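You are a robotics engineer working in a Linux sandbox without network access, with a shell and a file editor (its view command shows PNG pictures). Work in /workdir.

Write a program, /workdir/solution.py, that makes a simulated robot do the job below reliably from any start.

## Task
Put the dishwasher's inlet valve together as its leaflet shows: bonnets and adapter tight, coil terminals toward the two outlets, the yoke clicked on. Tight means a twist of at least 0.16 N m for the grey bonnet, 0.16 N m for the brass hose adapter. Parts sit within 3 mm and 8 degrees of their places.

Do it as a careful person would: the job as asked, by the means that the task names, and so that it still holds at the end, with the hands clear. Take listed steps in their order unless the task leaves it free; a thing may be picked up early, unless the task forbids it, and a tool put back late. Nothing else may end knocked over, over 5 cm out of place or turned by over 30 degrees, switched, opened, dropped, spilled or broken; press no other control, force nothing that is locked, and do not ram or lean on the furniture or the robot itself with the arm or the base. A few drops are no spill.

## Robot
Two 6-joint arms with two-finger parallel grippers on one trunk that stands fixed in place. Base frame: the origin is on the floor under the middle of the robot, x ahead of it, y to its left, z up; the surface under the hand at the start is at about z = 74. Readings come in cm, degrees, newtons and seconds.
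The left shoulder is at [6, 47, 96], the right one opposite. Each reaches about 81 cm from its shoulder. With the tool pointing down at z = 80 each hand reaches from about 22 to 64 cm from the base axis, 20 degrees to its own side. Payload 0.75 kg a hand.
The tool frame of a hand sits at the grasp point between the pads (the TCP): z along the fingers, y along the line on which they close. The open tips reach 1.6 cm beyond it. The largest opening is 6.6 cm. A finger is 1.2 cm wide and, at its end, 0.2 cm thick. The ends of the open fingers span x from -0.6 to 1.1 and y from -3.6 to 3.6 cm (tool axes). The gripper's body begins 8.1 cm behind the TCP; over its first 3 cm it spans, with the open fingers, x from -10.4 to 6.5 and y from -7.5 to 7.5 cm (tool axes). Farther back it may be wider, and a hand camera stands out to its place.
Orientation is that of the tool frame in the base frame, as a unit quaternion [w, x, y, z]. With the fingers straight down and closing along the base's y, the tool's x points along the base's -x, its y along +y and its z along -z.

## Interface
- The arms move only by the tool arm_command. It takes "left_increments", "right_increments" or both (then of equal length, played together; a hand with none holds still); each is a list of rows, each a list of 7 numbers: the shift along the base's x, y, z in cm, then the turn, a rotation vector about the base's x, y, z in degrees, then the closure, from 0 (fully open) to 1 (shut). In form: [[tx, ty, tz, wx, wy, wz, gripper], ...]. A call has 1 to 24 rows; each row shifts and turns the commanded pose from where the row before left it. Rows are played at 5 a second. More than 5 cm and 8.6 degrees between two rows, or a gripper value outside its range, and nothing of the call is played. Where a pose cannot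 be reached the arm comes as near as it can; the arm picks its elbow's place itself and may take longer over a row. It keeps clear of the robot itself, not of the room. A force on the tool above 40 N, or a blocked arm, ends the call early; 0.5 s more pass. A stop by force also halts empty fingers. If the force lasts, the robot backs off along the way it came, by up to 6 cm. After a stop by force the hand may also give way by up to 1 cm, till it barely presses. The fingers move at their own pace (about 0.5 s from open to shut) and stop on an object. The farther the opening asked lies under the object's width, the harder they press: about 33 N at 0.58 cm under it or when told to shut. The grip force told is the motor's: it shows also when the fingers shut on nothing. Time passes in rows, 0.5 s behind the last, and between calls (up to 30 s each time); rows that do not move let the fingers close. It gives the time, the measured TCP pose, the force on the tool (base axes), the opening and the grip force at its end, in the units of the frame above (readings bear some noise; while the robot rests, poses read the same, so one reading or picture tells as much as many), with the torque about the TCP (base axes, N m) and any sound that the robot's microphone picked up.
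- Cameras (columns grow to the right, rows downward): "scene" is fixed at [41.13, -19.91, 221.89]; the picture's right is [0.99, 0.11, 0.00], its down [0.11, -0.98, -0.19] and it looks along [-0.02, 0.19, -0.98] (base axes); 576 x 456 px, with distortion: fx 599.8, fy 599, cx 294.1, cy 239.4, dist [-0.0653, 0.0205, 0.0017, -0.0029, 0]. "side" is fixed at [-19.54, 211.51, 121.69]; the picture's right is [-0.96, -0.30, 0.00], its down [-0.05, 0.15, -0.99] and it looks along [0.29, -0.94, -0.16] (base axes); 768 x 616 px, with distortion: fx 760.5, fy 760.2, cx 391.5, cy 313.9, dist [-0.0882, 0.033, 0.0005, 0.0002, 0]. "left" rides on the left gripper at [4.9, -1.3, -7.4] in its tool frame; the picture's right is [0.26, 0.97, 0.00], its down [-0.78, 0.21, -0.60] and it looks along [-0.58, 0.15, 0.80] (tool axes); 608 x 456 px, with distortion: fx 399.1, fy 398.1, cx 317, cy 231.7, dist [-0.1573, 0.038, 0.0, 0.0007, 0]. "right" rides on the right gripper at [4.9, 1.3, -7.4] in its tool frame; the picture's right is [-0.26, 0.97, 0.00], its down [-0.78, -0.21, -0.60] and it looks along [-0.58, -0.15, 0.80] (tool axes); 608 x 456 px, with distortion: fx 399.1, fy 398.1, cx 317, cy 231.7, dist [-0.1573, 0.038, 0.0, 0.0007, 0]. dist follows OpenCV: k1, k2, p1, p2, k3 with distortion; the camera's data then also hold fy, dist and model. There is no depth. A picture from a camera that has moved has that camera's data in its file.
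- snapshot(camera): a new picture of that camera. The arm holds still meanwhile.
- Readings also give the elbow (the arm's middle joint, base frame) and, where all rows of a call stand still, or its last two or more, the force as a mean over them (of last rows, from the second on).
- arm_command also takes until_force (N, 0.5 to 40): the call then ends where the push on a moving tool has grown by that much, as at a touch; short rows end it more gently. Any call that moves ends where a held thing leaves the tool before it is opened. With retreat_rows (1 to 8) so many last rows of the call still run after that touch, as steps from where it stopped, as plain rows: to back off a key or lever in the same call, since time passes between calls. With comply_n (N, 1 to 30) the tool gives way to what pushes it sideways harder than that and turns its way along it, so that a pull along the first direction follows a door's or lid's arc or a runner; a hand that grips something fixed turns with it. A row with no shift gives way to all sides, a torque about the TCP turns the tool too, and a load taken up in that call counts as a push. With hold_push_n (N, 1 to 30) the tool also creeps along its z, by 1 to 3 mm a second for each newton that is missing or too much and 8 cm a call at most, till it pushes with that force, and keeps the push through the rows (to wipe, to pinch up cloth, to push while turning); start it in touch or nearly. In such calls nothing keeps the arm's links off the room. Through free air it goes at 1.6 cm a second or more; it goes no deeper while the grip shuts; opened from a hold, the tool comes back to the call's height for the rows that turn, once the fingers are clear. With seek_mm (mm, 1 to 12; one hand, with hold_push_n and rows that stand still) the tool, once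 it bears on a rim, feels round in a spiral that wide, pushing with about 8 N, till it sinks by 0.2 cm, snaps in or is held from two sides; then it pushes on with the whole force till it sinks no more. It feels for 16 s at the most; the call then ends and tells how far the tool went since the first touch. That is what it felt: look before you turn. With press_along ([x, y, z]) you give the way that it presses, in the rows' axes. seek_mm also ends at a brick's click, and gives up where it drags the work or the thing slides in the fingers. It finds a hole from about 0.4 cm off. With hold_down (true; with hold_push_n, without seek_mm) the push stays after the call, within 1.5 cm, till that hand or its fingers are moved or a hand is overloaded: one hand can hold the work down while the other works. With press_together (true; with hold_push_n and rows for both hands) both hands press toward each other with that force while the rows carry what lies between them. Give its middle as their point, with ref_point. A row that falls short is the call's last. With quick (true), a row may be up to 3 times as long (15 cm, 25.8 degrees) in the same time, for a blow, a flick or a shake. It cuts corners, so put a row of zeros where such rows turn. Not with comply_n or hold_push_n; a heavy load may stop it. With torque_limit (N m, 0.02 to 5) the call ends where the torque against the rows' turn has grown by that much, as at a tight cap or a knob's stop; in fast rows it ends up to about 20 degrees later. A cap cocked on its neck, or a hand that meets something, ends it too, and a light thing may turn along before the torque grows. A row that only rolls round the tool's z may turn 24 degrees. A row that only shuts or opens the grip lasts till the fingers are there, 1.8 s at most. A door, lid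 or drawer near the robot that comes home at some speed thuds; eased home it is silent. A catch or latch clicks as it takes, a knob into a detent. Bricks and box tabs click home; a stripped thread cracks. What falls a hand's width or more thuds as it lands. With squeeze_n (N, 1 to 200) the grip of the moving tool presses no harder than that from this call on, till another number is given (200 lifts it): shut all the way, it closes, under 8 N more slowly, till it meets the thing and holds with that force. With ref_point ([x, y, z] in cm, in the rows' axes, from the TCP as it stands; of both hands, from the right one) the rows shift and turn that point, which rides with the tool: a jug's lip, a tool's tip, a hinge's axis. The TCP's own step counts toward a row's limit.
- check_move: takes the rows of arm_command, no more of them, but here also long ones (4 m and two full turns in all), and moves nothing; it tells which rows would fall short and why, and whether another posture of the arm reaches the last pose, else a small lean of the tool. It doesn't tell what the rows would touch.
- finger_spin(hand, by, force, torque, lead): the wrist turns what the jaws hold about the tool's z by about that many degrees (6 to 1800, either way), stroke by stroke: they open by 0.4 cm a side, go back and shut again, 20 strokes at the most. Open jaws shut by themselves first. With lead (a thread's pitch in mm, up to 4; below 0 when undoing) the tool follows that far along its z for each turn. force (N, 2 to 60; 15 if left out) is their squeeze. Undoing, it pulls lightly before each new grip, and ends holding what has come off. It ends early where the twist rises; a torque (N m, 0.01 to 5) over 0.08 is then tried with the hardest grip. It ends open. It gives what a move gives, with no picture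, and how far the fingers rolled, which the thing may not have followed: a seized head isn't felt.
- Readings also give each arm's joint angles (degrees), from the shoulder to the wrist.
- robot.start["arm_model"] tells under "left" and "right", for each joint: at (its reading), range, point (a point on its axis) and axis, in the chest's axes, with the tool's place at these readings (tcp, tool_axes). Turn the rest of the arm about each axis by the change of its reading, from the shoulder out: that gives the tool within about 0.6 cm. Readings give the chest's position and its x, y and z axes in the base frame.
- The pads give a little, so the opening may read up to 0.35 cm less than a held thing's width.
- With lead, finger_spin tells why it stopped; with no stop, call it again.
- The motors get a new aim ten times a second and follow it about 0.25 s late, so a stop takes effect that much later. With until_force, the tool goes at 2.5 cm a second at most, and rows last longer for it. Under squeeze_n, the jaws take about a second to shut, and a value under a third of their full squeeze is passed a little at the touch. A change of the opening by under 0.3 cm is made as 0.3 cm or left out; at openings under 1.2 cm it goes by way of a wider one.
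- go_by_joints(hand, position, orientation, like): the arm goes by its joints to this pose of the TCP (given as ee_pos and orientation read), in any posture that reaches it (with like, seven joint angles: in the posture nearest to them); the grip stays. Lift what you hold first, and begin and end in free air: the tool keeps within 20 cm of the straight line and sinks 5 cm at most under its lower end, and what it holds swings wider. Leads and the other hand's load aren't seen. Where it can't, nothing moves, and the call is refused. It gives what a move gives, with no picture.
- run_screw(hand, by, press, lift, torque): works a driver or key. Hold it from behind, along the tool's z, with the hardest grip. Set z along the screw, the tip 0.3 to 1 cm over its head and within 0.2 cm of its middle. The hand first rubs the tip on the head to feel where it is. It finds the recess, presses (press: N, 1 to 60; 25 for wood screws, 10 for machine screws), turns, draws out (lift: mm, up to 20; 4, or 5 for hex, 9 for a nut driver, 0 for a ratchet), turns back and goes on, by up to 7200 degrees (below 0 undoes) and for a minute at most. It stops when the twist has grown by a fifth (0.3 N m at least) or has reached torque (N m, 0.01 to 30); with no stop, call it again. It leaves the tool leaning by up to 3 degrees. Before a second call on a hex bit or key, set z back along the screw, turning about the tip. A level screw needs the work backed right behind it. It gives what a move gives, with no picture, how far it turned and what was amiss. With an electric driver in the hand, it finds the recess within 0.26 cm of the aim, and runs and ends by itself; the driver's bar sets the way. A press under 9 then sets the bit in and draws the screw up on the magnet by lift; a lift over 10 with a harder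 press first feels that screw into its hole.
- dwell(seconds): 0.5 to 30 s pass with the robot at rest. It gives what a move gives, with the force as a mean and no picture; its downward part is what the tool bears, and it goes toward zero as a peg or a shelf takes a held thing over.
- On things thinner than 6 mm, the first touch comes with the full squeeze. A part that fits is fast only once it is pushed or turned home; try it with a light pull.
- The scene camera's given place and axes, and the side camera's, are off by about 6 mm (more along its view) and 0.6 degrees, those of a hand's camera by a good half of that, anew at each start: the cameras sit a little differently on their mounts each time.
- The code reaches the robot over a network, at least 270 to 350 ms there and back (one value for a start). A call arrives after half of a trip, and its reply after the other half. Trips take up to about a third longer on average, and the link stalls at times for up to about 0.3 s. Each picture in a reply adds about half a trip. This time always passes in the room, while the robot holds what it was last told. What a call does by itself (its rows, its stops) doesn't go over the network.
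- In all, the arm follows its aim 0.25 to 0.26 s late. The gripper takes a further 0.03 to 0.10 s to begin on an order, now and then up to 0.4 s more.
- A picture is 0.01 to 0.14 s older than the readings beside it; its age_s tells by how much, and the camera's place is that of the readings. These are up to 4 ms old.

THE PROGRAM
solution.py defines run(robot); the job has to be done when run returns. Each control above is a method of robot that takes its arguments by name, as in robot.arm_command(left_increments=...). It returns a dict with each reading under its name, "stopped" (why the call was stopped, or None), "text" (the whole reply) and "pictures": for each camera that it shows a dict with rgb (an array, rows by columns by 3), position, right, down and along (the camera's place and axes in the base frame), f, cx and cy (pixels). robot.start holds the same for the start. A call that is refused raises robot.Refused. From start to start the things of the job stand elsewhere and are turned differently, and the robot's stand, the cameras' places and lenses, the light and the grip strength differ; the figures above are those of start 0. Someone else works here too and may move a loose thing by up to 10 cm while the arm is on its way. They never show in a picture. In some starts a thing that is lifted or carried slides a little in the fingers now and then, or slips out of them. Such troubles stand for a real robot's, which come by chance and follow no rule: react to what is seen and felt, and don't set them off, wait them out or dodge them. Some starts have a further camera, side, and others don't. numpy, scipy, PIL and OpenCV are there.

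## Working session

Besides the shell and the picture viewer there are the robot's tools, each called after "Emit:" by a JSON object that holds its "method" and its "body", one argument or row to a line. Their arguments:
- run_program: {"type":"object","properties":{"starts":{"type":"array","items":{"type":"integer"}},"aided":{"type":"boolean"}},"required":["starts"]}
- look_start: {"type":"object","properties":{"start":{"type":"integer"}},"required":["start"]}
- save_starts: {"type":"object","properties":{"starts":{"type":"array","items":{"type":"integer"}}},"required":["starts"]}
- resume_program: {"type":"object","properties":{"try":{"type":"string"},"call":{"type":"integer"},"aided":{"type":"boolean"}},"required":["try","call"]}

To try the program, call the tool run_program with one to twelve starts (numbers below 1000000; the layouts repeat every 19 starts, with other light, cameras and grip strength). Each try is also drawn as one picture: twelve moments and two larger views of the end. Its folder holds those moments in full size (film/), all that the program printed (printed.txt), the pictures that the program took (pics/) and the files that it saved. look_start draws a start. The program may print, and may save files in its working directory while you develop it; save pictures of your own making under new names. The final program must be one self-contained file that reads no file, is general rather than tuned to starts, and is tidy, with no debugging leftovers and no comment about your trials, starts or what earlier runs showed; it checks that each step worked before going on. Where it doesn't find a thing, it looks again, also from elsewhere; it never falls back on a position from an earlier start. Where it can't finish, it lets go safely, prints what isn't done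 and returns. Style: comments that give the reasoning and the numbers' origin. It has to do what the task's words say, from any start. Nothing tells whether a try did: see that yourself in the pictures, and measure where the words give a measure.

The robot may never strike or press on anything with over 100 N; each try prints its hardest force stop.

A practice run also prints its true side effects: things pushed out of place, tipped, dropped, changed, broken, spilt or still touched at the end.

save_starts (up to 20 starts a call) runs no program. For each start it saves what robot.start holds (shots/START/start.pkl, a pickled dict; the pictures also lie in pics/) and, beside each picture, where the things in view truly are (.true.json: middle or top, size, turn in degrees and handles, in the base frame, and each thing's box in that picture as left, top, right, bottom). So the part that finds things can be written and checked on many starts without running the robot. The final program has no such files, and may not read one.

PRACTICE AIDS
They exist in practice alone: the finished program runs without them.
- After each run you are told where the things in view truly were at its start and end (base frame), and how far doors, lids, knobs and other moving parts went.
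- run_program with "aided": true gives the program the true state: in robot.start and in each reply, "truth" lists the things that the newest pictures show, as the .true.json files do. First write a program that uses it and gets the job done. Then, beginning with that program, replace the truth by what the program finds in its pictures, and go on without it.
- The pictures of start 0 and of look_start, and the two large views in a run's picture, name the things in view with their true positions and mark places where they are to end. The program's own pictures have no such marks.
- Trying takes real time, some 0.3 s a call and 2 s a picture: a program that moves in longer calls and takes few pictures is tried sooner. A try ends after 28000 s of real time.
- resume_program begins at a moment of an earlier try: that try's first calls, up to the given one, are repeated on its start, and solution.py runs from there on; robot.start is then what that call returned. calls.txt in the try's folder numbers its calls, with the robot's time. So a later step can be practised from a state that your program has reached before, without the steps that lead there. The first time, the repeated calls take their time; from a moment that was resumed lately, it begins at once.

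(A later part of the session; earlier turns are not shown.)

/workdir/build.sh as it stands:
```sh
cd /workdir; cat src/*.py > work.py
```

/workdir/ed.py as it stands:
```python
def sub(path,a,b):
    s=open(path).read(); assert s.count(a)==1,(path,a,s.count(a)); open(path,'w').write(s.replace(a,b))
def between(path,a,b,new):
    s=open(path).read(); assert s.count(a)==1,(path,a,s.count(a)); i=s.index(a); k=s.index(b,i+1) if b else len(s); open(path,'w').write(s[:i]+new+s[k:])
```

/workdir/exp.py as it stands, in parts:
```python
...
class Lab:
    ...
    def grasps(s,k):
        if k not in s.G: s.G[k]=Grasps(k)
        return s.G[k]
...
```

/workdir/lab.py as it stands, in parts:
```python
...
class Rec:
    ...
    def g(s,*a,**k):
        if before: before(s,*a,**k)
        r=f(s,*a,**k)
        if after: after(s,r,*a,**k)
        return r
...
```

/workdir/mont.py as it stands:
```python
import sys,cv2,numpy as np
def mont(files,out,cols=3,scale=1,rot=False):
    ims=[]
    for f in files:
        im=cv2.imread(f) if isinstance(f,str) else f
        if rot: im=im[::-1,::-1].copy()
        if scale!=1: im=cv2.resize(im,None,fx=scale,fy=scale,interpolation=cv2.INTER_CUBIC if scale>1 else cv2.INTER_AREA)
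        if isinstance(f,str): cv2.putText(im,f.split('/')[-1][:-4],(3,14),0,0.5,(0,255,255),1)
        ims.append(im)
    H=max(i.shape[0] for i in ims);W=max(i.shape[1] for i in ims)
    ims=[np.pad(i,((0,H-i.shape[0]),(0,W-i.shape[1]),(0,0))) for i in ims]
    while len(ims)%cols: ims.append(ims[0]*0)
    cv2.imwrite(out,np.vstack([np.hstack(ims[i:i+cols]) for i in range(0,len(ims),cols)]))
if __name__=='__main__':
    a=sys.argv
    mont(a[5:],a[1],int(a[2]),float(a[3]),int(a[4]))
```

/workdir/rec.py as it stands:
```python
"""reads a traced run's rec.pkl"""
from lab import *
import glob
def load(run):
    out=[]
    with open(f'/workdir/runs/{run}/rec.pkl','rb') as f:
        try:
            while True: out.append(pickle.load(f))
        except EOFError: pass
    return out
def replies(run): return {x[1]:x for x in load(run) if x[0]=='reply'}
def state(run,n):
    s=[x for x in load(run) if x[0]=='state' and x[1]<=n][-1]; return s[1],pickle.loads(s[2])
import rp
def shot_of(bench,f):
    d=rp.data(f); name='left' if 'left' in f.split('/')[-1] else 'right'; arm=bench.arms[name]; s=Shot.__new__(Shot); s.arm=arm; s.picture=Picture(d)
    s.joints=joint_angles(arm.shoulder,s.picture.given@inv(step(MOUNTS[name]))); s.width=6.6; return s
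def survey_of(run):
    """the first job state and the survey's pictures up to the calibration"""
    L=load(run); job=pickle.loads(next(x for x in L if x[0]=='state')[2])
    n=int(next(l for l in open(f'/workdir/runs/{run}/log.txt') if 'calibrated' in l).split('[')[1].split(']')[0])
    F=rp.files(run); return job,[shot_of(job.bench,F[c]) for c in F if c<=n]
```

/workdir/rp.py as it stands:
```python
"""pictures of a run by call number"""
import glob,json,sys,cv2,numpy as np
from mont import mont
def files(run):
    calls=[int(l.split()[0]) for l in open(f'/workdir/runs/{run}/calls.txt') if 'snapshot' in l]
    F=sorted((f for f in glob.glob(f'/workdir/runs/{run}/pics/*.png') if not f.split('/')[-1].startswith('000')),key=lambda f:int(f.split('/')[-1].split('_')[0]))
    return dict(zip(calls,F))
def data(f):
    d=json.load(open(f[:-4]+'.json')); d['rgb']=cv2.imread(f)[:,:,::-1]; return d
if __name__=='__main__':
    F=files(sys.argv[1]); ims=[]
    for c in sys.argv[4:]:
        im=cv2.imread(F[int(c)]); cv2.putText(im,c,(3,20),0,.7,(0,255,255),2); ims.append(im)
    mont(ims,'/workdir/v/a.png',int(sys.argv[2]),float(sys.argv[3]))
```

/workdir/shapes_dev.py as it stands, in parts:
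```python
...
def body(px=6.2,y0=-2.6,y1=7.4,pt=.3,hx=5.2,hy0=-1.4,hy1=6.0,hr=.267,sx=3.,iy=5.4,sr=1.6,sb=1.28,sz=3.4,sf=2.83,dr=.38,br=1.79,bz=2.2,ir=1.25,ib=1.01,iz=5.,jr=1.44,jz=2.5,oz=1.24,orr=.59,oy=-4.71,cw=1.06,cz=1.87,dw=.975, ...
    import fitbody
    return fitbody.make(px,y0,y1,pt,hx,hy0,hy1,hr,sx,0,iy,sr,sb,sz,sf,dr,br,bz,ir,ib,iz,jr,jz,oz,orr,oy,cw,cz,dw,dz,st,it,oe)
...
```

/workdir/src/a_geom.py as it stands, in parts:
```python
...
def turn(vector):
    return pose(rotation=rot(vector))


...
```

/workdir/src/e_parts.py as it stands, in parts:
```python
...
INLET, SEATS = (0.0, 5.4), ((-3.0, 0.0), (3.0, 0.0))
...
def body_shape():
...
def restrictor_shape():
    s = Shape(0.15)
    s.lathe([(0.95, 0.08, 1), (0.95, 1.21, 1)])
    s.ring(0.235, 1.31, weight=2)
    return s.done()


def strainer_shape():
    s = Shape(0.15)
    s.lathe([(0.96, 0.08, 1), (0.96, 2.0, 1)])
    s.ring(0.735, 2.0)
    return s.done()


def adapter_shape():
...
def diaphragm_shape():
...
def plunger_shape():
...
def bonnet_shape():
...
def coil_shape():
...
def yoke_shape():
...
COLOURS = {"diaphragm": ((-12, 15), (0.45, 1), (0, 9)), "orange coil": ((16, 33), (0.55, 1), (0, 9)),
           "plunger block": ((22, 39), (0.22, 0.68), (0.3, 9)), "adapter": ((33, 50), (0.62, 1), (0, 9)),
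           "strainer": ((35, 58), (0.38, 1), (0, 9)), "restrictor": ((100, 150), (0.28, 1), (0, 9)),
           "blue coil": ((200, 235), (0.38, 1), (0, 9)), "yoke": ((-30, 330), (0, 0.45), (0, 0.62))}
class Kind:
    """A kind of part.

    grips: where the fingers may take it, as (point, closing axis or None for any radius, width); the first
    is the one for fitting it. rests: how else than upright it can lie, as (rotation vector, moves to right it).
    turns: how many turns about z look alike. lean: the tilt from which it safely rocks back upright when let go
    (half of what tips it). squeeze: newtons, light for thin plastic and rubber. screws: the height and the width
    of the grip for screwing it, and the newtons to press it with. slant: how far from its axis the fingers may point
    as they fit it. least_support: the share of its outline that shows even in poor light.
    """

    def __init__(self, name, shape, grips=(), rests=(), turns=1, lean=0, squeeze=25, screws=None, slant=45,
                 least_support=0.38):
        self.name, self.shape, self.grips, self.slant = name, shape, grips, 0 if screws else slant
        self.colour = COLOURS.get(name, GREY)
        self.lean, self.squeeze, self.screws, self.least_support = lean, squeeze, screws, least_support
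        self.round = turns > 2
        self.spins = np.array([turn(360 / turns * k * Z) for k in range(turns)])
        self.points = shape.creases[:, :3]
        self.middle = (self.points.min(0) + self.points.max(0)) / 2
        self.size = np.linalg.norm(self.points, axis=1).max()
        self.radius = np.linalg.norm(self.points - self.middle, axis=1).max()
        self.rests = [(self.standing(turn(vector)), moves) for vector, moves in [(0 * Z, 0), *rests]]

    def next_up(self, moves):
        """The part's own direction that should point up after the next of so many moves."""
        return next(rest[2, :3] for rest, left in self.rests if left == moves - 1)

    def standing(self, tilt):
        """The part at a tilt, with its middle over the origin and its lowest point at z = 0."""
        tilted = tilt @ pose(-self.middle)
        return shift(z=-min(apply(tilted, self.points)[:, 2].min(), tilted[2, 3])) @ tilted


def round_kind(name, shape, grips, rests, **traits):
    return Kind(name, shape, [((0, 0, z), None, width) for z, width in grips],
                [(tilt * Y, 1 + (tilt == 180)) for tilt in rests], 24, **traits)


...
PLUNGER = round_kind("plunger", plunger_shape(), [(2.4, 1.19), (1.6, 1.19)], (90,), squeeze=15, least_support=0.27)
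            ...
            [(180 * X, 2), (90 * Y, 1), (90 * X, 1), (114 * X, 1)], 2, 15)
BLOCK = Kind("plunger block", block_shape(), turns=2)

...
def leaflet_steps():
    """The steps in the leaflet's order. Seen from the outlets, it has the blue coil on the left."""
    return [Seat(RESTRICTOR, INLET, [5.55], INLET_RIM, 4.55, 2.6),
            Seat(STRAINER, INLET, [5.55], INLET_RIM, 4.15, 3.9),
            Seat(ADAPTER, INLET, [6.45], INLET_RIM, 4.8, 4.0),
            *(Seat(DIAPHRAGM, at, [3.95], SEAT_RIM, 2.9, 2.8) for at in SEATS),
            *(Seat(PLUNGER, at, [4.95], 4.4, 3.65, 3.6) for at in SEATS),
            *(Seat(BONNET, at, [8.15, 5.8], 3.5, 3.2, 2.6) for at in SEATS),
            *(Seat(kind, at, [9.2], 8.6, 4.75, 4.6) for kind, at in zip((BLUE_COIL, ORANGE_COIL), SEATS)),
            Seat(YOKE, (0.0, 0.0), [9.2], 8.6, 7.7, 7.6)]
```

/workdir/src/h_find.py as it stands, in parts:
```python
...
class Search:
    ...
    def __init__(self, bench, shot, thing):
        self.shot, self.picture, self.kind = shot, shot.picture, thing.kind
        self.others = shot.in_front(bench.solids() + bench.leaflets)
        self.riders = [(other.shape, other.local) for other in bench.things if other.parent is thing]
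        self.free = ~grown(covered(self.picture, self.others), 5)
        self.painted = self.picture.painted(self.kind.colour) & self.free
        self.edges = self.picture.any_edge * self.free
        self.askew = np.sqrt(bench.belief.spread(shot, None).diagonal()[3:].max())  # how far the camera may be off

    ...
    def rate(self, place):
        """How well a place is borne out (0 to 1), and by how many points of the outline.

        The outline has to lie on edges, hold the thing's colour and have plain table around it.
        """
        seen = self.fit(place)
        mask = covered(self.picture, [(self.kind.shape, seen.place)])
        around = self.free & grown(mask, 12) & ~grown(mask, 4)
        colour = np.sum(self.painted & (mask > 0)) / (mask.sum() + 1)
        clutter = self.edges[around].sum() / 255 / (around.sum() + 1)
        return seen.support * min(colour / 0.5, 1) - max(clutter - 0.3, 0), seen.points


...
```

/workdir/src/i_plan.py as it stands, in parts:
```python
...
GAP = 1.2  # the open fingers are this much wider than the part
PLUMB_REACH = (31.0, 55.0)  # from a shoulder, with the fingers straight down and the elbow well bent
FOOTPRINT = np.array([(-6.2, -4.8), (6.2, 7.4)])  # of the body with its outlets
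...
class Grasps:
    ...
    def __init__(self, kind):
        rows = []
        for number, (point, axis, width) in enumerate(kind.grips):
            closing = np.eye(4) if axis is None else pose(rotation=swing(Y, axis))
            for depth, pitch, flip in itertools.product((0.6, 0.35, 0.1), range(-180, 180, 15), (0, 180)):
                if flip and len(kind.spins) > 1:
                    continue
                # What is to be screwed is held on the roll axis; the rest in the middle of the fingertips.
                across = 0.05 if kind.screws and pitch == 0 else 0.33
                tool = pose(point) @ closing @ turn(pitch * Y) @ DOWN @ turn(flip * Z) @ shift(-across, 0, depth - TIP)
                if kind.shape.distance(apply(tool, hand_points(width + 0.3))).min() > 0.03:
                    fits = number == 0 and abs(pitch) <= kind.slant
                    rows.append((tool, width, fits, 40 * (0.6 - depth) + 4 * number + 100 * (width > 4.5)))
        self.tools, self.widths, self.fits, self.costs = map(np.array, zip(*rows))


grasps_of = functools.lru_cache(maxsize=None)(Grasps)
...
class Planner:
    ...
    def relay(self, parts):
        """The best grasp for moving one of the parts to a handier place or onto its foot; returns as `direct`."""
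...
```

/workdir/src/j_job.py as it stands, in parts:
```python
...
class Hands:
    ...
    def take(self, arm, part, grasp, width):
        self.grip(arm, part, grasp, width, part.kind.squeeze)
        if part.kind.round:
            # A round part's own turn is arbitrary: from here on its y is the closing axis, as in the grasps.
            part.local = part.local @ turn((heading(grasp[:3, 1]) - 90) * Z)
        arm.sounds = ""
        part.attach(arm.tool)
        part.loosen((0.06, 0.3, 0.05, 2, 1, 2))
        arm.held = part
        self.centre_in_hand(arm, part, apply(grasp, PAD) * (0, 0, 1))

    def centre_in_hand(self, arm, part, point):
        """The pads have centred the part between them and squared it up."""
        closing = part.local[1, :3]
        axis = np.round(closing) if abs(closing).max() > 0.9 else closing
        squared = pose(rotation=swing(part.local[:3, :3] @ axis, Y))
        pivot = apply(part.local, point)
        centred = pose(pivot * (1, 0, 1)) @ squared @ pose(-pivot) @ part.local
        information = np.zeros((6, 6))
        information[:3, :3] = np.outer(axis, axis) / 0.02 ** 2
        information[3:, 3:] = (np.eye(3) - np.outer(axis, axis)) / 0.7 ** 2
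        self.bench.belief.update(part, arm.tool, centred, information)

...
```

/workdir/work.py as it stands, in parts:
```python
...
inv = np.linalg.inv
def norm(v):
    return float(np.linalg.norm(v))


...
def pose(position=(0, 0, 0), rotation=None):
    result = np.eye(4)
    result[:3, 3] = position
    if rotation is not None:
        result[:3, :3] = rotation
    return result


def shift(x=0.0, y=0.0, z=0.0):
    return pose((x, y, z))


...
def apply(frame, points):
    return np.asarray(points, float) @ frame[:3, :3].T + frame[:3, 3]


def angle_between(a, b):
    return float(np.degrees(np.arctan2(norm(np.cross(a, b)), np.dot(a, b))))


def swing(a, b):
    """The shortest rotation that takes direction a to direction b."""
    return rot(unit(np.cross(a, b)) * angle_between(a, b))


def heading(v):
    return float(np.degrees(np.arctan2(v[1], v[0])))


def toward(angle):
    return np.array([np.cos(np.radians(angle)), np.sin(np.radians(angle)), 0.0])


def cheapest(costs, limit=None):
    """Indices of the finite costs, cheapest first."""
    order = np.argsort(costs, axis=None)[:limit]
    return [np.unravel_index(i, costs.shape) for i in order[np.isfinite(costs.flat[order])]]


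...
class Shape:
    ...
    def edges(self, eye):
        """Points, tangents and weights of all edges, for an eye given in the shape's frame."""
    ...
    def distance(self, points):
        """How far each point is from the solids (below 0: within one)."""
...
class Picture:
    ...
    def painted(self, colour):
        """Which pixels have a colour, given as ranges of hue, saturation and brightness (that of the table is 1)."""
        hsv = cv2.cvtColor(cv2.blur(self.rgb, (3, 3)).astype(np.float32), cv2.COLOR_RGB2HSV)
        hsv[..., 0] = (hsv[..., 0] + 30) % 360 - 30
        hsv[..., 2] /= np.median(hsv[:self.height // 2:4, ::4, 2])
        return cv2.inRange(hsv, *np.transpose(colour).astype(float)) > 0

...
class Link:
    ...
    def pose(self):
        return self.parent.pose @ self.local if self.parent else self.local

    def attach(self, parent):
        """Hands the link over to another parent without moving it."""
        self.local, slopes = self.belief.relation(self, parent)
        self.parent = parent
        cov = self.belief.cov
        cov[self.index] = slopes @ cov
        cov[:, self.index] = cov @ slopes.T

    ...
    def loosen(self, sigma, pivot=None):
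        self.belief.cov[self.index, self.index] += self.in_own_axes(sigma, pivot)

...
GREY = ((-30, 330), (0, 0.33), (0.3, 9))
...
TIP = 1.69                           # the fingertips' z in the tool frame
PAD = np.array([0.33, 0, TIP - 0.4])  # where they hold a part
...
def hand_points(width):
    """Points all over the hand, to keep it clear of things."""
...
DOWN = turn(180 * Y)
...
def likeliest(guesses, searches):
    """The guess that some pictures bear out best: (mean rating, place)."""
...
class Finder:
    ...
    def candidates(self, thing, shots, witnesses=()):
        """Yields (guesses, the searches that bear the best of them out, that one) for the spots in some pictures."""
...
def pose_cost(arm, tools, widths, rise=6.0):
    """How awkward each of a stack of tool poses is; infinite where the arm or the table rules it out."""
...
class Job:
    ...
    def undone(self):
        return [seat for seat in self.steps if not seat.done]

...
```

```bash
cd /workdir && sed -i 's/Seat(PLUNGER, at, \[4.95\], 4.4, 3.65, 3.6)/Seat(PLUNGER, at, [4.95], 4.15, 3.65, 3.6)/' src/e_parts.py && sh build.sh && cat > t.py <<'E'
from rec import *
cv2.setNumThreads(1)
runs=[f'044_start{s}' for s in range(32,44)]+[f'043_start{s}' for s in (14,19,21,23,24,25,26,27,28,29,30,31)]
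for run in runs[int(sys.argv[1])::2]:
    job,shots=survey_of(run); b=job.bench
    if run=='044_start35': continue
    P=[t for t in b.things if t.kind is PLUNGER]
    T={tuple(x['centre']) for r in load(run)[:90] if r[0]=='reply' for x in r[4].get('truth') or [] if x['name']=='steel plunger'}
    T=np.array(list(T))+(b.body.middle-[x for r in load(run)[:90] if r[0]=='reply' for x in r[4].get('truth') or [] if 'valve body' in x['name']][-1]['centre'])*(1,1,0)
    for t in P: t.lost=True
    t0=time.process_time(); out=[]
    for guesses,panel,place in job.finder.candidates(P[0],shots):
        m=apply(place,PLUNGER.middle); d=np.linalg.norm(T-m,axis=1); r=likeliest([place],panel)[0]
        out.append(('AB'[d.argmin()%2] if d.min()<1 else f'x({m[0]:.0f},{m[1]:.0f})')+f'{"u" if place[2,2]>.9 else "l"}{r*100:.0f}/{len(panel)}')
    print(run[4:],'%.0fs'%(time.process_time()-t0),*out,flush=True)
E
python3 t.py 0 > /tmp/o0 & python3 t.py 1 > /tmp/o1; wait; cat /tmp/o0 /tmp/o1 | cut -c1-260
```

```text
start32 17s Au51/3 Au59/4 Au56/4 Au59/4 Au57/4 Bu59/2 Bu60/2 x(22,-13)l42/2 Au52/4 Au42/4 x(28,17)l42/2 x(62,-38)l49/1 x(17,-22)l42/1 x(32,-32)l48/3 x(21,17)l45/1
start34 16s Au49/1 Au43/3 Bu45/4 Bu46/4 x(16,7)l50/1 x(50,-32)l50/4 x(50,-32)l47/3
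start36 19s x(15,-11)l45/1 Au46/4 Au45/4 x(31,-38)l50/2 x(50,-38)l58/2 x(50,-38)l58/2 Au43/4 x(32,-38)l52/3 Au48/4 Au43/4 x(15,2)l45/1
start38 16s Au65/2 x(17,17)l48/1 Bu69/1 Au64/2 x(40,38)l48/2 x(24,34)l45/2 x(45,37)l42/2 x(18,19)l76/1 x(26,-28)l42/2 x(44,-28)l52/2 x(23,-29)l53/2 x(41,38)l45/2 x(40,29)l44/1 x(30,-35)l58/2 x(44,-28)l51/2
start40 16s Au58/2 Bu57/4 Bu54/3 Bu57/4 Bu56/3 Bu52/3 x(22,-22)l43/1 Au60/3 Au56/2 x(24,-0)l46/1 x(20,-10)l44/1 x(24,-3)l47/1 x(24,43)l46/1 x(20,1)l44/1 x(22,12)l44/1 x(22,10)l43/1 x(52,32)l43/1 x(33,-18)l50/2 x(33,-18)l48/2
start42 19s Au60/3 Au60/3 Bu61/4 Bu60/4 Bu60/4 Bu62/4 Au59/3 Bu54/4 x(30,5)l43/1 x(47,38)l45/3 Bu58/4 Bu61/4 x(47,37)l47/2 Bu57/4 x(53,30)u43/1 x(46,37)l45/2
start14 19s Bu55/2 x(28,-18)l42/2 Au62/4 Au60/4 Au45/4 Bu45/2 x(16,5)l45/1 Au62/4 Au61/4 x(27,23)l46/1 Au57/4 Au48/4 x(18,-8)l47/1 x(28,39)l42/2 x(28,-21)l52/2 x(16,-13)l51/1 x(45,32)l42/1 x(27,39)l56/2
start21 17s Au51/2 Bu59/3 Bu58/3 Bu59/3 Bu56/4 Au56/3 Au55/2 x(24,19)u62/1 Bu54/4 Au56/3 x(25,45)l42/1 x(60,2)l46/1 Au46/3 x(58,17)l43/1 x(60,2)l62/1
start24 20s x(18,3)u52/1 Bu57/4 Bu56/4 Au49/4 Au47/4 Au51/4 Bu57/4 Au48/4 Bu56/4 Au45/4 Au52/4 Bu56/4 Bu58/4 Au50/4 Au47/4 Au48/4 Au44/4 x(44,38)l44/2 Bu51/4 x(18,18)l54/1
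start26 18s Au63/2 Bu48/4 Bu48/4 Bu50/4 x(23,-1)l43/2 Bu48/4 Bu48/4 x(31,9)u57/4 Au57/1 Bu48/4 Bu47/4 x(21,13)l45/1 x(21,16)l58/1 x(29,43)l43/2 x(16,-13)l46/1
start28 19s Bu58/4 Au54/2 Au55/3 Bu63/4 Au54/3 Bu63/4 Bu62/4 Bu53/4 Bu64/4 Bu64/4 Bu60/4 Bu63/4 x(59,17)l44/1 Bu59/4 Bu52/4
start30 17s Au59/4 Bu56/1 Au60/4 Au59/4 Au59/4 x(45,26)l54/1 x(45,30)l44/1 x(33,2)l48/1 x(44,43)l43/3
start33 15s Au62/4 Au64/3 Au49/4 Bu62/3 Au61/3 Au44/4 Bu60/3 Bu62/3 x(28,11)l44/1 x(46,21)l43/1 x(46,31)l57/1 x(16,7)l44/1 x(59,-2)l50/1 x(21,-17)l47/2
start37 17s Bu55/2 Bu56/2 Au52/4 x(45,24)u53/4 Au49/4 Au51/4 Au48/4 Au52/4 x(22,13)l44/1 x(16,5)l46/1 x(24,-37)l44/1 Au56/4 x(20,-6)l56/1 x(32,-22)l47/3 x(20,-1)l48/1
start39 17s Au62/2 Bu57/3 Bu63/4 Bu62/4 Au61/2 Bu63/4 Bu63/4 Au61/3 Bu59/4 Bu62/4 x(31,-33)l49/3
start41 20s Bu56/4 Bu59/4 Bu57/4 Au63/4 Au59/4 Au56/4 Au57/4 Bu56/3 Bu60/4 Bu59/4 Au58/4 x(27,26)l43/1 x(26,15)l62/1 x(26,15)l42/1 x(21,13)u55/1 x(18,3)u44/1 x(24,37)l52/1
start43 18s Au58/4 Bu65/4 Bu65/4 Bu64/4 Au56/4 Bu64/4 x(17,13)l53/1 Au57/4 Au56/4 x(18,18)l47/1 Bu64/4 Au55/4 Bu64/4 Au57/4 Au55/4 Bu55/4 x(17,3)l56/1 Au57/4 Au54/4 x(36,3)l47/1 Au49/4 x(18,20)l61/1 x(18,19)l67/1 Au56/4 x(41,-2)l42/1
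start19 17s Bu57/2 Au67/2 Bu63/2 x(18,11)l49/1 x(18,9)u43/1 x(45,-28)l46/4 x(45,-28)l46/2 x(25,15)l45/1 x(45,-28)l48/2
start23 17s Au55/3 Au55/3 Bu64/4 Bu62/4 x(17,-7)l43/1 Bu62/4 Bu67/4 Bu67/4 Bu66/4 Au56/3 Bu66/4 Bu62/4 Bu65/4
start25 16s Bu56/4 Au51/3 Bu46/4 Bu52/4 Bu51/4 Bu52/4 Au55/2 Au54/2 Bu52/4 Bu44/4 x(22,-21)l46/1 x(22,-16)l48/1 x(43,33)l42/1
start27 16s Bu56/3 Bu58/3 x(34,29)l44/4 x(17,-5)l43/1 Bu60/3 Au55/1 Au57/2 x(39,18)l43/1 x(56,-9)l43/1 x(55,5)l46/1
start29 17s Au56/1 Bu45/4 Bu53/4 Bu47/4 Bu52/3 Bu54/4 Bu54/4 x(23,-8)l51/1 x(22,-17)l53/1 x(22,16)u43/1 Bu49/4 x(38,15)l49/2
start31 21s Bu58/4 Au42/4 Au45/4 Bu54/3 Bu58/4 Bu57/4 Bu57/4 Au46/4 x(27,34)l47/2 x(26,-24)l45/2
```

```bash
cd /workdir && python3 - <<'E'
from ed import *
sub('src/h_find.py','''        self.edges = self.picture.any_edge * self.free
''','''        self.grey = self.picture.painted(GREY)
        self.edges = self.picture.any_edge * self.free
''')
sub('src/h_find.py','''        The outline has to lie on edges, hold the thing's colour and have plain table around it.
''','''        The outline has to lie on edges, hold the thing's colour and have plain grey table around it.
''')
sub('src/h_find.py','''        clutter = self.edges[around].sum() / 255 / (around.sum() + 1)
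        return seen.support * min(colour / 0.5, 1) - max(clutter - 0.3, 0), seen.points
''','''        clutter, foreign = (each[around].sum() / (around.sum() + 1) for each in (self.edges / 255, ~self.grey))
        return seen.support * min(colour / 0.5, 1) - max(clutter - 0.3, 0) - 0.3 * max(foreign - 0.2, 0), seen.points
''')
E
sh build.sh; python3 t.py 0 > /tmp/o0 & python3 t.py 1 > /tmp/o1; wait; cat /tmp/o0 /tmp/o1 | python3 -c "
import sys
for l in sys.stdin:
    w=l.split(); print(w[0],'A',max([x[2:4] for x in w if x[0]=='A'] or ['-']),'B',max([x[2:4] for x in w if x[0]=='B'] or ['-']),*[x for x in w if x[0]=='x' and not x.endswith('/1')])"
```

```text
start32 A 59 B 60 x(28,17)l42/2
start34 A 49 B 46
start36 A 48 B - x(50,-38)l46/2 x(50,-38)l46/2
start38 A 65 B 69 x(40,38)l48/2 x(24,34)l45/2 x(45,37)l42/2 x(23,-29)l53/2 x(41,38)l45/2
start40 A 60 B 57
start42 A 60 B 62 x(47,38)l45/3 x(47,37)l47/2 x(46,37)l45/2
start14 A 62 B 55 x(28,-21)l45/2 x(27,39)l52/2
start21 A 56 B 59
start24 A 52 B 58 x(44,38)l44/2
start26 A 63 B 50 x(23,-1)l43/2 x(31,9)u57/4 x(29,43)l43/2
start28 A 55 B 64
start30 A 60 B 56 x(44,43)l43/3
start33 A 64 B 62 x(21,-17)l43/2
start37 A 56 B 56 x(45,24)u53/4
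start39 A 62 B 63
start41 A 63 B 60
start43 A 58 B 65
start19 A 67 B 63
start23 A 56 B 67
start25 A 55 B 56
start27 A 57 B 60 x(34,29)l44/4
start29 A 56 B 54 x(38,15)l49/2
start31 A 46 B 58 x(27,34)l42/2
```

```bash
cd /workdir && rm -f v/a.png && python3 - <<'E'
import rp,cv2
ims=[]
for run,cs in (('044_start38',(837,)),('044_start36',(816,)),('044_start43',(323,))):
    F=rp.files(run); K=sorted(F)
    for c in cs:
        i=max(j for j,k in enumerate(K) if k<=c)
        for k in K[i-1:i+1]:
            im=cv2.imread(F[k]); cv2.putText(im,f'{run[-2:]}:{k}',(3,20),0,.7,(0,255,255),2); ims.append(im)
rp.mont([ims[i] for i in (0,2,4,1,3,5)],'v/a.png',3,.75)
E
```

```text
(no output)
```

View /workdir/v/a.png

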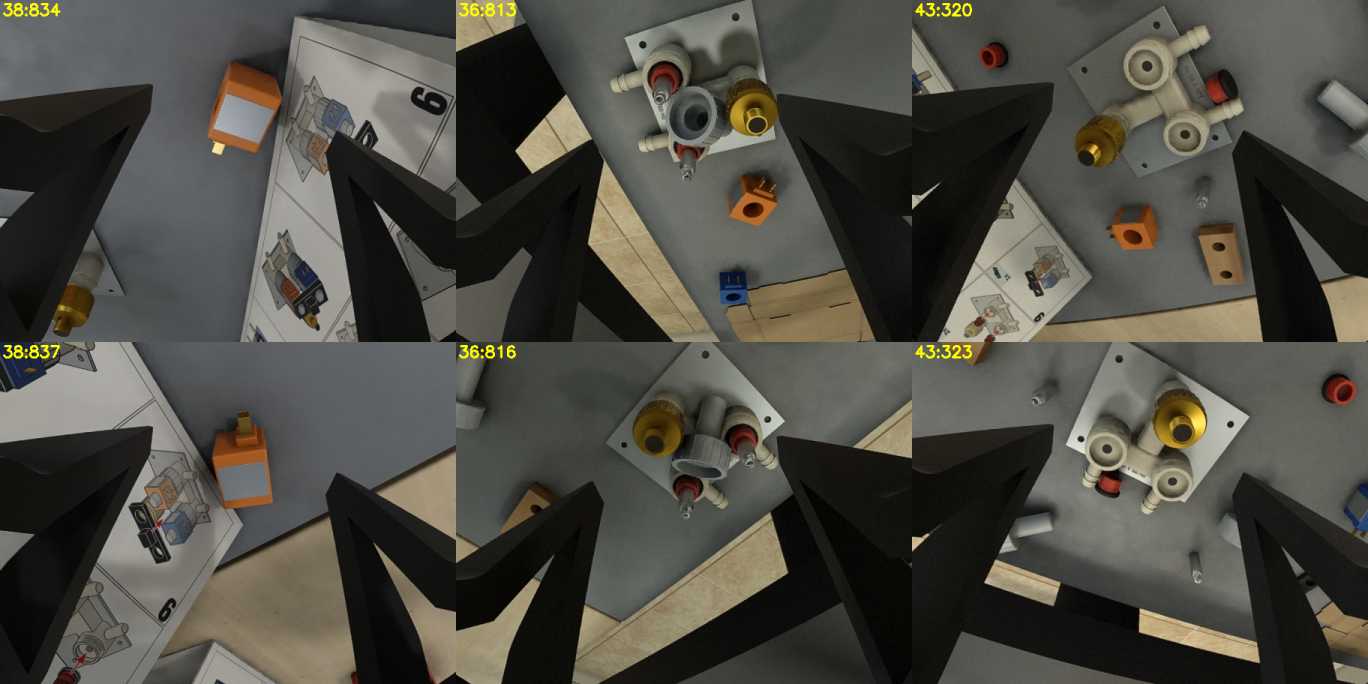

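```bash
cd /workdir && python3 - <<'E'
from ed import *
sub('src/h_find.py','''        return seen.support * min(colour / 0.5, 1) - max(clutter - 0.3, 0) - 0.3 * max(foreign - 0.2, 0), seen.points
''','''        doubt = max(clutter - 0.3, 0) + 0.5 * np.clip(foreign - 0.2, 0, 0.5)
        return seen.support * min(colour / 0.5, 1) - doubt, seen.points
''')
between('src/e_parts.py','''    grips: where the fingers may take it''','''    def next_up''','''    grips: where the fingers may take it, as (point, closing axis or None for any radius, width); the first
    is the one for fitting it. pinches: the same as a last resort, to get it out of a corner.
    rests: how else than upright it can lie, as (rotation vector, moves to right it).
    turns: how many turns about z look alike. lean: the tilt from which it safely rocks back upright when let go
    (half of what tips it). squeeze: newtons, light for thin plastic and rubber. screws: the height and the width
    of the grip for screwing it, and the newtons to press it with. slant: how far from its axis the fingers may point
    as they fit it. least_support: the share of its outline that shows even in poor light.
    """

    def __init__(self, name, shape, grips=(), pinches=(), rests=(), turns=1, lean=0, squeeze=25, screws=None, slant=45,
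                 least_support=0.38):
        self.name, self.shape, self.grips, self.pinches = name, shape, grips, pinches
        self.colour, self.slant = COLOURS.get(name, GREY), 0 if screws else slant
        self.lean, self.squeeze, self.screws, self.least_support = lean, squeeze, screws, least_support
        self.round = turns > 2
        self.spins = np.array([turn(360 / turns * k * Z) for k in range(turns)])
        self.points = shape.creases[:, :3]
        self.middle = (self.points.min(0) + self.points.max(0)) / 2
        self.size = np.linalg.norm(self.points, axis=1).max()
        self.radius = np.linalg.norm(self.points - self.middle, axis=1).max()
        self.rests = [(self.standing(turn(vector)), moves) for vector, moves in [(0 * Z, 0), *rests]]

''')
E
sed -n '/^class Kind/,/^    def next_up/p' src/e_parts.py | head -8; cat ed.py; cat src/a_geom.py | sed -n 1,95p
```

```text
class Kind:
    """A kind of part.

    grips: where the fingers may take it, as (point, closing axis or None for any radius, width); the first
    is the one for fitting it. pinches: the same as a last resort, to get it out of a corner.
    rests: how else than upright it can lie, as (rotation vector, moves to right it).
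    turns: how many turns about z look alike. lean: the tilt from which it safely rocks back upright when let go
    (half of what tips it). squeeze: newtons, light for thin plastic and rubber. screws: the height and the width
def sub(path,a,b):
    s=open(path).read(); assert s.count(a)==1,(path,a,s.count(a)); open(path,'w').write(s.replace(a,b))
def between(path,a,b,new):
    s=open(path).read(); assert s.count(a)==1,(path,a,s.count(a)); i=s.index(a); k=s.index(b,i+1) if b else len(s); open(path,'w').write(s[:i]+new+s[k:])
import collections
import contextlib
import functools
import itertools

import cv2
import numpy as np
from scipy.spatial import ConvexHull
from scipy.spatial.transform import Rotation

# ----------------------------------------------------------------------------
# Poses are 4 x 4 matrices; lengths are in cm and angles in degrees.
# ----------------------------------------------------------------------------
X, Y, Z = np.eye(3)
inv = np.linalg.inv


def norm(v):
    return float(np.linalg.norm(v))


def unit(v):
    return np.asarray(v, float) / max(norm(v), 1e-9)


def wrap(angle, period=360.0):
    return (angle + period / 2) % period - period / 2


def rot(vector):
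    """Rotation matrix of a rotation vector."""
    return cv2.Rodrigues(np.radians(np.asarray(vector, float)))[0]


def rotvec(matrix):
    return np.degrees(Rotation.from_matrix(matrix[:3, :3]).as_rotvec())


def pose(position=(0, 0, 0), rotation=None):
    result = np.eye(4)
    result[:3, 3] = position
    if rotation is not None:
        result[:3, :3] = rotation
    return result


def shift(x=0.0, y=0.0, z=0.0):
    return pose((x, y, z))


def turn(vector):
    return pose(rotation=rot(vector))


def step(six):
    """The small motion given by a shift and a rotation vector."""
    return pose(six[:3], rot(six[3:]))


def six(motion):
    return np.r_[motion[:3, 3], rotvec(motion)]


def apply(frame, points):
    return np.asarray(points, float) @ frame[:3, :3].T + frame[:3, 3]


def angle_between(a, b):
    return float(np.degrees(np.arctan2(norm(np.cross(a, b)), np.dot(a, b))))


def swing(a, b):
    """The shortest rotation that takes direction a to direction b."""
    return rot(unit(np.cross(a, b)) * angle_between(a, b))


def heading(v):
    return float(np.degrees(np.arctan2(v[1], v[0])))


def toward(angle):
    return np.array([np.cos(np.radians(angle)), np.sin(np.radians(angle)), 0.0])


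def cheapest(costs, limit=None):
    """Indices of the finite costs, cheapest first."""
    order = np.argsort(costs, axis=None)[:limit]
    return [np.unravel_index(i, costs.shape) for i in order[np.isfinite(costs.flat[order])]]


def adjoint(frame):
    """The matrix that carries a small motion from a frame's own axes to its parent's."""
    result = np.kron(np.eye(2), frame[:3, :3])
    result[:3, 3:] = np.radians(np.cross(frame[:3, 3], frame[:3, :3].T).T)
    return result
```

```bash
cd /workdir && python3 - <<'E'
from ed import *
between('src/e_parts.py','def round_kind','BLOCK = Kind','''def round_kind(name, shape, grips, pinches, rests, **traits):
    return Kind(name, shape, [((0, 0, z), None, width) for z, width in grips], pinches,
                [(tilt * Y, 1 + (tilt == 180)) for tilt in rests], 24, **traits)


def by_wall(bore, radius, z):
    return (0, (bore + radius) / 2, z), Y, radius - bore


def by_ends(height, x=0.0, y=0.0):
    return (x, y, height / 2), Z, height


def coil_kind(name):
    # At the edge of the reach the hand must point away from the shoulder; it may then have to take two corners.
    pinches = [*(((0, 0, 2.0), toward(angle), 5.0) for angle in (45, 135)),
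               by_ends(3.0, 1.3), by_ends(3.0, -1.3), by_ends(3.0, y=-1.3), ((0, -2.1, 1.95), X, 2.22),
               *(((0, y, z), X, 3.62) for y in (-1.2, 1.2) for z in (0.6, 2.4)),
               *(((x, 0, 1.5), Y, 3.62) for x in (-1.6, 1.6))]
    return Kind(name, coil_shape(), [((0, 0, 2.0), X, 3.62), by_ends(3.0, y=1.2)], pinches,
                [(-90 * X, 1), (180 * X, 2), (90 * Y, 2), (-90 * Y, 2)], lean=15)


BODY = Kind("valve body", body_shape(), [((*INLET, 4.0), toward(a), 2.66) for a in (90, 45, 135, 0)], squeeze=200)
RESTRICTOR = round_kind("restrictor", restrictor_shape(), [(1.1, 1.9), (0.65, 1.9)], [by_ends(1.3)], (90, 180),
                        lean=20, squeeze=12, slant=30)
STRAINER = round_kind("strainer", strainer_shape(), [(1.55, 1.92), (1.0, 1.92)], [by_ends(2.0, 0.5)], (90, 180),
                      lean=15, squeeze=12)
ADAPTER = round_kind("adapter", adapter_shape(), [(1.4, 3.44)],
                     [((0, 0, 3.4), Y, 1.38), by_wall(1.36, 1.72, 0.4), ((0, 0, 0.6), Y, 3.44)], (90,),
                     lean=15, screws=(1.5, 3.44, 12))
DIAPHRAGM = round_kind("diaphragm", diaphragm_shape(), [(1.2, 1.89), (0.15, 2.4)], [by_ends(1.6, 0.5)], (100, 180),
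                       lean=20, squeeze=12)
PLUNGER = round_kind("plunger", plunger_shape(), [(2.4, 1.19), (1.6, 1.19)],
                     [((0, 0, 0.6), Y, 1.19), ((0, 0, 3.0), Y, 1.19)], (90,), squeeze=15, least_support=0.27)
BONNET = round_kind("bonnet", bonnet_shape(), [(4.3, 1.91), (3.3, 1.91), (1.1, 4.26)],
                    [by_wall(1.73, 2.115, 0.4), ((0, 0, 5.4), Y, 1.91)], (107,), lean=20, screws=(2.65, 1.91, 15))
BLUE_COIL, ORANGE_COIL = coil_kind("blue coil"), coil_kind("orange coil")
YOKE = Kind("yoke", yoke_shape(),
            [((0, 0, 1.5), Y, 1.94), ((0, 0, 1.5), X, 2.18), ((0, 0, 0.39), Y, 3.0), by_ends(0.78, 3.0, 0.9)],
            [((4.0, 0, 0.39), Y, 3.0), by_ends(0.78, 3.0, -0.9)],
            [(180 * X, 2), (90 * Y, 1), (90 * X, 1), (114 * X, 1)], 2, 15)
''')
between('src/i_plan.py','''        for number, (point, axis, width) in enumerate(kind.grips):''','''        self.tools, self.widths''','''        for number, (point, axis, width) in enumerate([*kind.grips, *kind.pinches]):
            closing, pinch = np.eye(4) if axis is None else pose(rotation=swing(Y, axis)), number >= len(kind.grips)
            flips = (0, 180) if pinch or len(kind.spins) == 1 else (0,)
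            hand = np.r_[hand_points(width + 0.3), hand_points(width + GAP)]
            for depth, pitch, flip in itertools.product((0.6, 0.35, 0.1), range(-180, 180, 15), flips):
                # What is to be screwed is held on the roll axis; the rest in the middle of the fingertips.
                across = 0.05 if kind.screws and pitch == 0 else 0.33
                tool = pose(point) @ closing @ turn(pitch * Y) @ DOWN @ turn(flip * Z) @ shift(-across, 0, depth - TIP)
                if kind.shape.distance(apply(tool, hand)).min() > 0.03:
                    fits = number == 0 and abs(pitch) <= kind.slant
                    rows.append((tool, width, fits, 40 * (0.6 - depth) + 4 * number + LAST_RESORT * pinch))
''')
sub('src/i_plan.py','''PLUMB_REACH =''','''LAST_RESORT = 150  # added to the cost of a pinch; costs count about as degrees of the hand's tilt do
PLUMB_REACH =''')
between('src/j_job.py','''        if part.kind.round:
            # A round part's own turn''','''    def centre_in_hand''','''        if part.kind.round:
            # A round part's own turn is arbitrary: from here on its y runs across the fingers, as in the grasps.
            spin = turn((heading(grasp[:3, 1] if abs(grasp[2, 1]) < 0.5 else grasp[:3, 0]) - 90) * Z)
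            part.local, grasp = part.local @ spin, inv(spin) @ grasp
        arm.sounds = ""
        part.attach(arm.tool)
        part.loosen((0.06, 0.3, 0.05, 2, 1, 2))
        arm.held = part
        self.centre_in_hand(arm, part, apply(grasp, PAD))

''')
E
sh build.sh; cat > t.py <<'E'
from rec import *
for k in (RESTRICTOR,STRAINER,ADAPTER,DIAPHRAGM,PLUNGER,BONNET,BLUE_COIL,YOKE):
    t0=time.process_time(); g=grasps_of(k); print(k.name,len(g.tools),(g.costs>=150).sum(),'%.1fs'%(time.process_time()-t0))
for run,n,kind in (('044_start38',837,ORANGE_COIL),('044_start36',816,BONNET),('044_start43',323,DIAPHRAGM)):
    m,job=state(run,n); b=job.bench; seat=job.undone[0]
    parts=[t for t in b.things if t.kind is kind and not any(s.part is t for s in job.steps)]
    parts=[t for t in parts if t.parent] or parts
    t0=time.process_time(); c=job.planner.relay(parts)
    print(run,m,parts[0].middle,c[0],'%.1fs'%(time.process_time()-t0),*([c[1].name,apply(c[3],PAD),c[3][:3,2],c[4],'tilt',angle_between((c[2].pose@c[3])[:3,2],-Z)] if len(c)>1 else []))
E
python3 t.py
```

```text
restrictor 288 144 0.0s
strainer 288 144 0.1s
adapter 294 222 0.3s
diaphragm 288 144 0.1s
plunger 432 288 0.1s
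bonnet 284 122 0.2s
blue coil 1644 1356 1.0s
yoke 424 250 0.2s
044_start38 837 [61.33 26.75 75.81] 393.2756930781792 2.5s left [1.86 0.   1.65] [-0.87  0.   -0.5 ] 3.62 tilt 29.91342677517992
044_start36 816 [34.54 -5.06 77.03] inf 3.7s
044_start43 323 [34.92 10.54 75.08] inf 5.5s
```

```bash
cd /workdir && cat > t.py <<'E'
from rec import *
for run,n,kind in (('044_start36',816,BONNET),('044_start43',323,DIAPHRAGM)):
    m,job=state(run,n); b=job.bench; seat=job.undone[0]; P=job.planner
    part=[t for t in b.things if t.kind is kind and t.parent and not any(s.part is t for s in job.steps)][0]
    g=grasps_of(kind); print(run,apply(part.local,kind.middle),part.local[:3,2])
    for arm in b.arms.values():
        tools=kind.spins[:,None]@g.tools; costs=pose_cost(arm,part.pose@tools,g.widths); rows=[]
        for s,i in cheapest(costs):
            T=part.pose@tools[s,i]; w=g.widths[i]
            raised=kind.shape.distance(apply(inv(part.pose)@shift(z=1.5)@T,hand_points(round(w+GAP,1)))).min()
            gaps=[b.gap(np.concatenate([apply(T,hand_points(round(w+gap,1)))+h*Z for h in (0,.8,1.8,3)]),[part]) for gap in (GAP,.6)]
            rows.append((*gaps,raised,w,costs[s,i],g.costs[i]))
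        rows=np.array(rows).reshape(-1,6); print(arm.name,len(rows))
        for w in set(rows[:,3]):
            r=rows[rows[:,3]==w]; print('  ',r[np.argsort(-np.minimum(r[:,0],r[:,2]))[:2]].tolist().__repr__() if 0 else r[np.argsort(-np.minimum(r[:,1],r[:,2]))[:2]].ravel())
E
python3 t.py
```

```text
044_start36 [1.31 2.04 3.01] [ 0.63  0.32 -0.71]
left 199
   [ -0.06   0.15   0.5    0.39 174.14 182.     0.03   0.12   0.5    0.39 168.24 182.  ]
   [ -0.93  -0.93  -0.22   1.91 150.1  186.    -0.93  -0.93  -0.22   1.91 150.1  186.  ]
   [  0.12   0.24   0.32   4.26 102.25  28.    -0.12   0.15   0.16   4.26  97.53  28.  ]
right 531
   [  0.07   0.15   0.48   0.39 179.16 182.     0.1    0.14   0.48   0.39 156.72 182.  ]
   [ -0.25  -0.16   0.53   1.91 155.97 186.    -0.25  -0.16   0.53   1.91 155.97 186.  ]
   [ 0.02  0.09  0.37  4.26 77.69 28.   -0.04  0.01  0.3   4.26 77.56 18.  ]
044_start43 [-1.22 -3.81  1.08] [-0.09  0.96 -0.25]
left 592
   [ -0.32  -0.2    0.6    1.89 139.83  20.    -0.34  -0.25   0.47   1.89  78.02  20.  ]
   [  0.05   0.04   0.78   2.4   84.29  24.     0.03   0.03   0.64   2.4  156.41  24.  ]
   [  0.01   0.21   0.86   1.6   84.53 178.    -0.02   0.18   0.85   1.6   75.3  178.  ]
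right 139
   [-0.34 -0.25  0.47  1.89 95.85 20.   -0.36 -0.26  0.5   1.89 94.71 20.  ]
   [  0.05   0.04   0.78   2.4   88.24  24.     0.03   0.03   0.64   2.4  166.14  24.  ]
   [  0.     0.15   0.64   1.6  130.84 178.    -0.01   0.14   0.51   1.6  130.46 168.  ]
```

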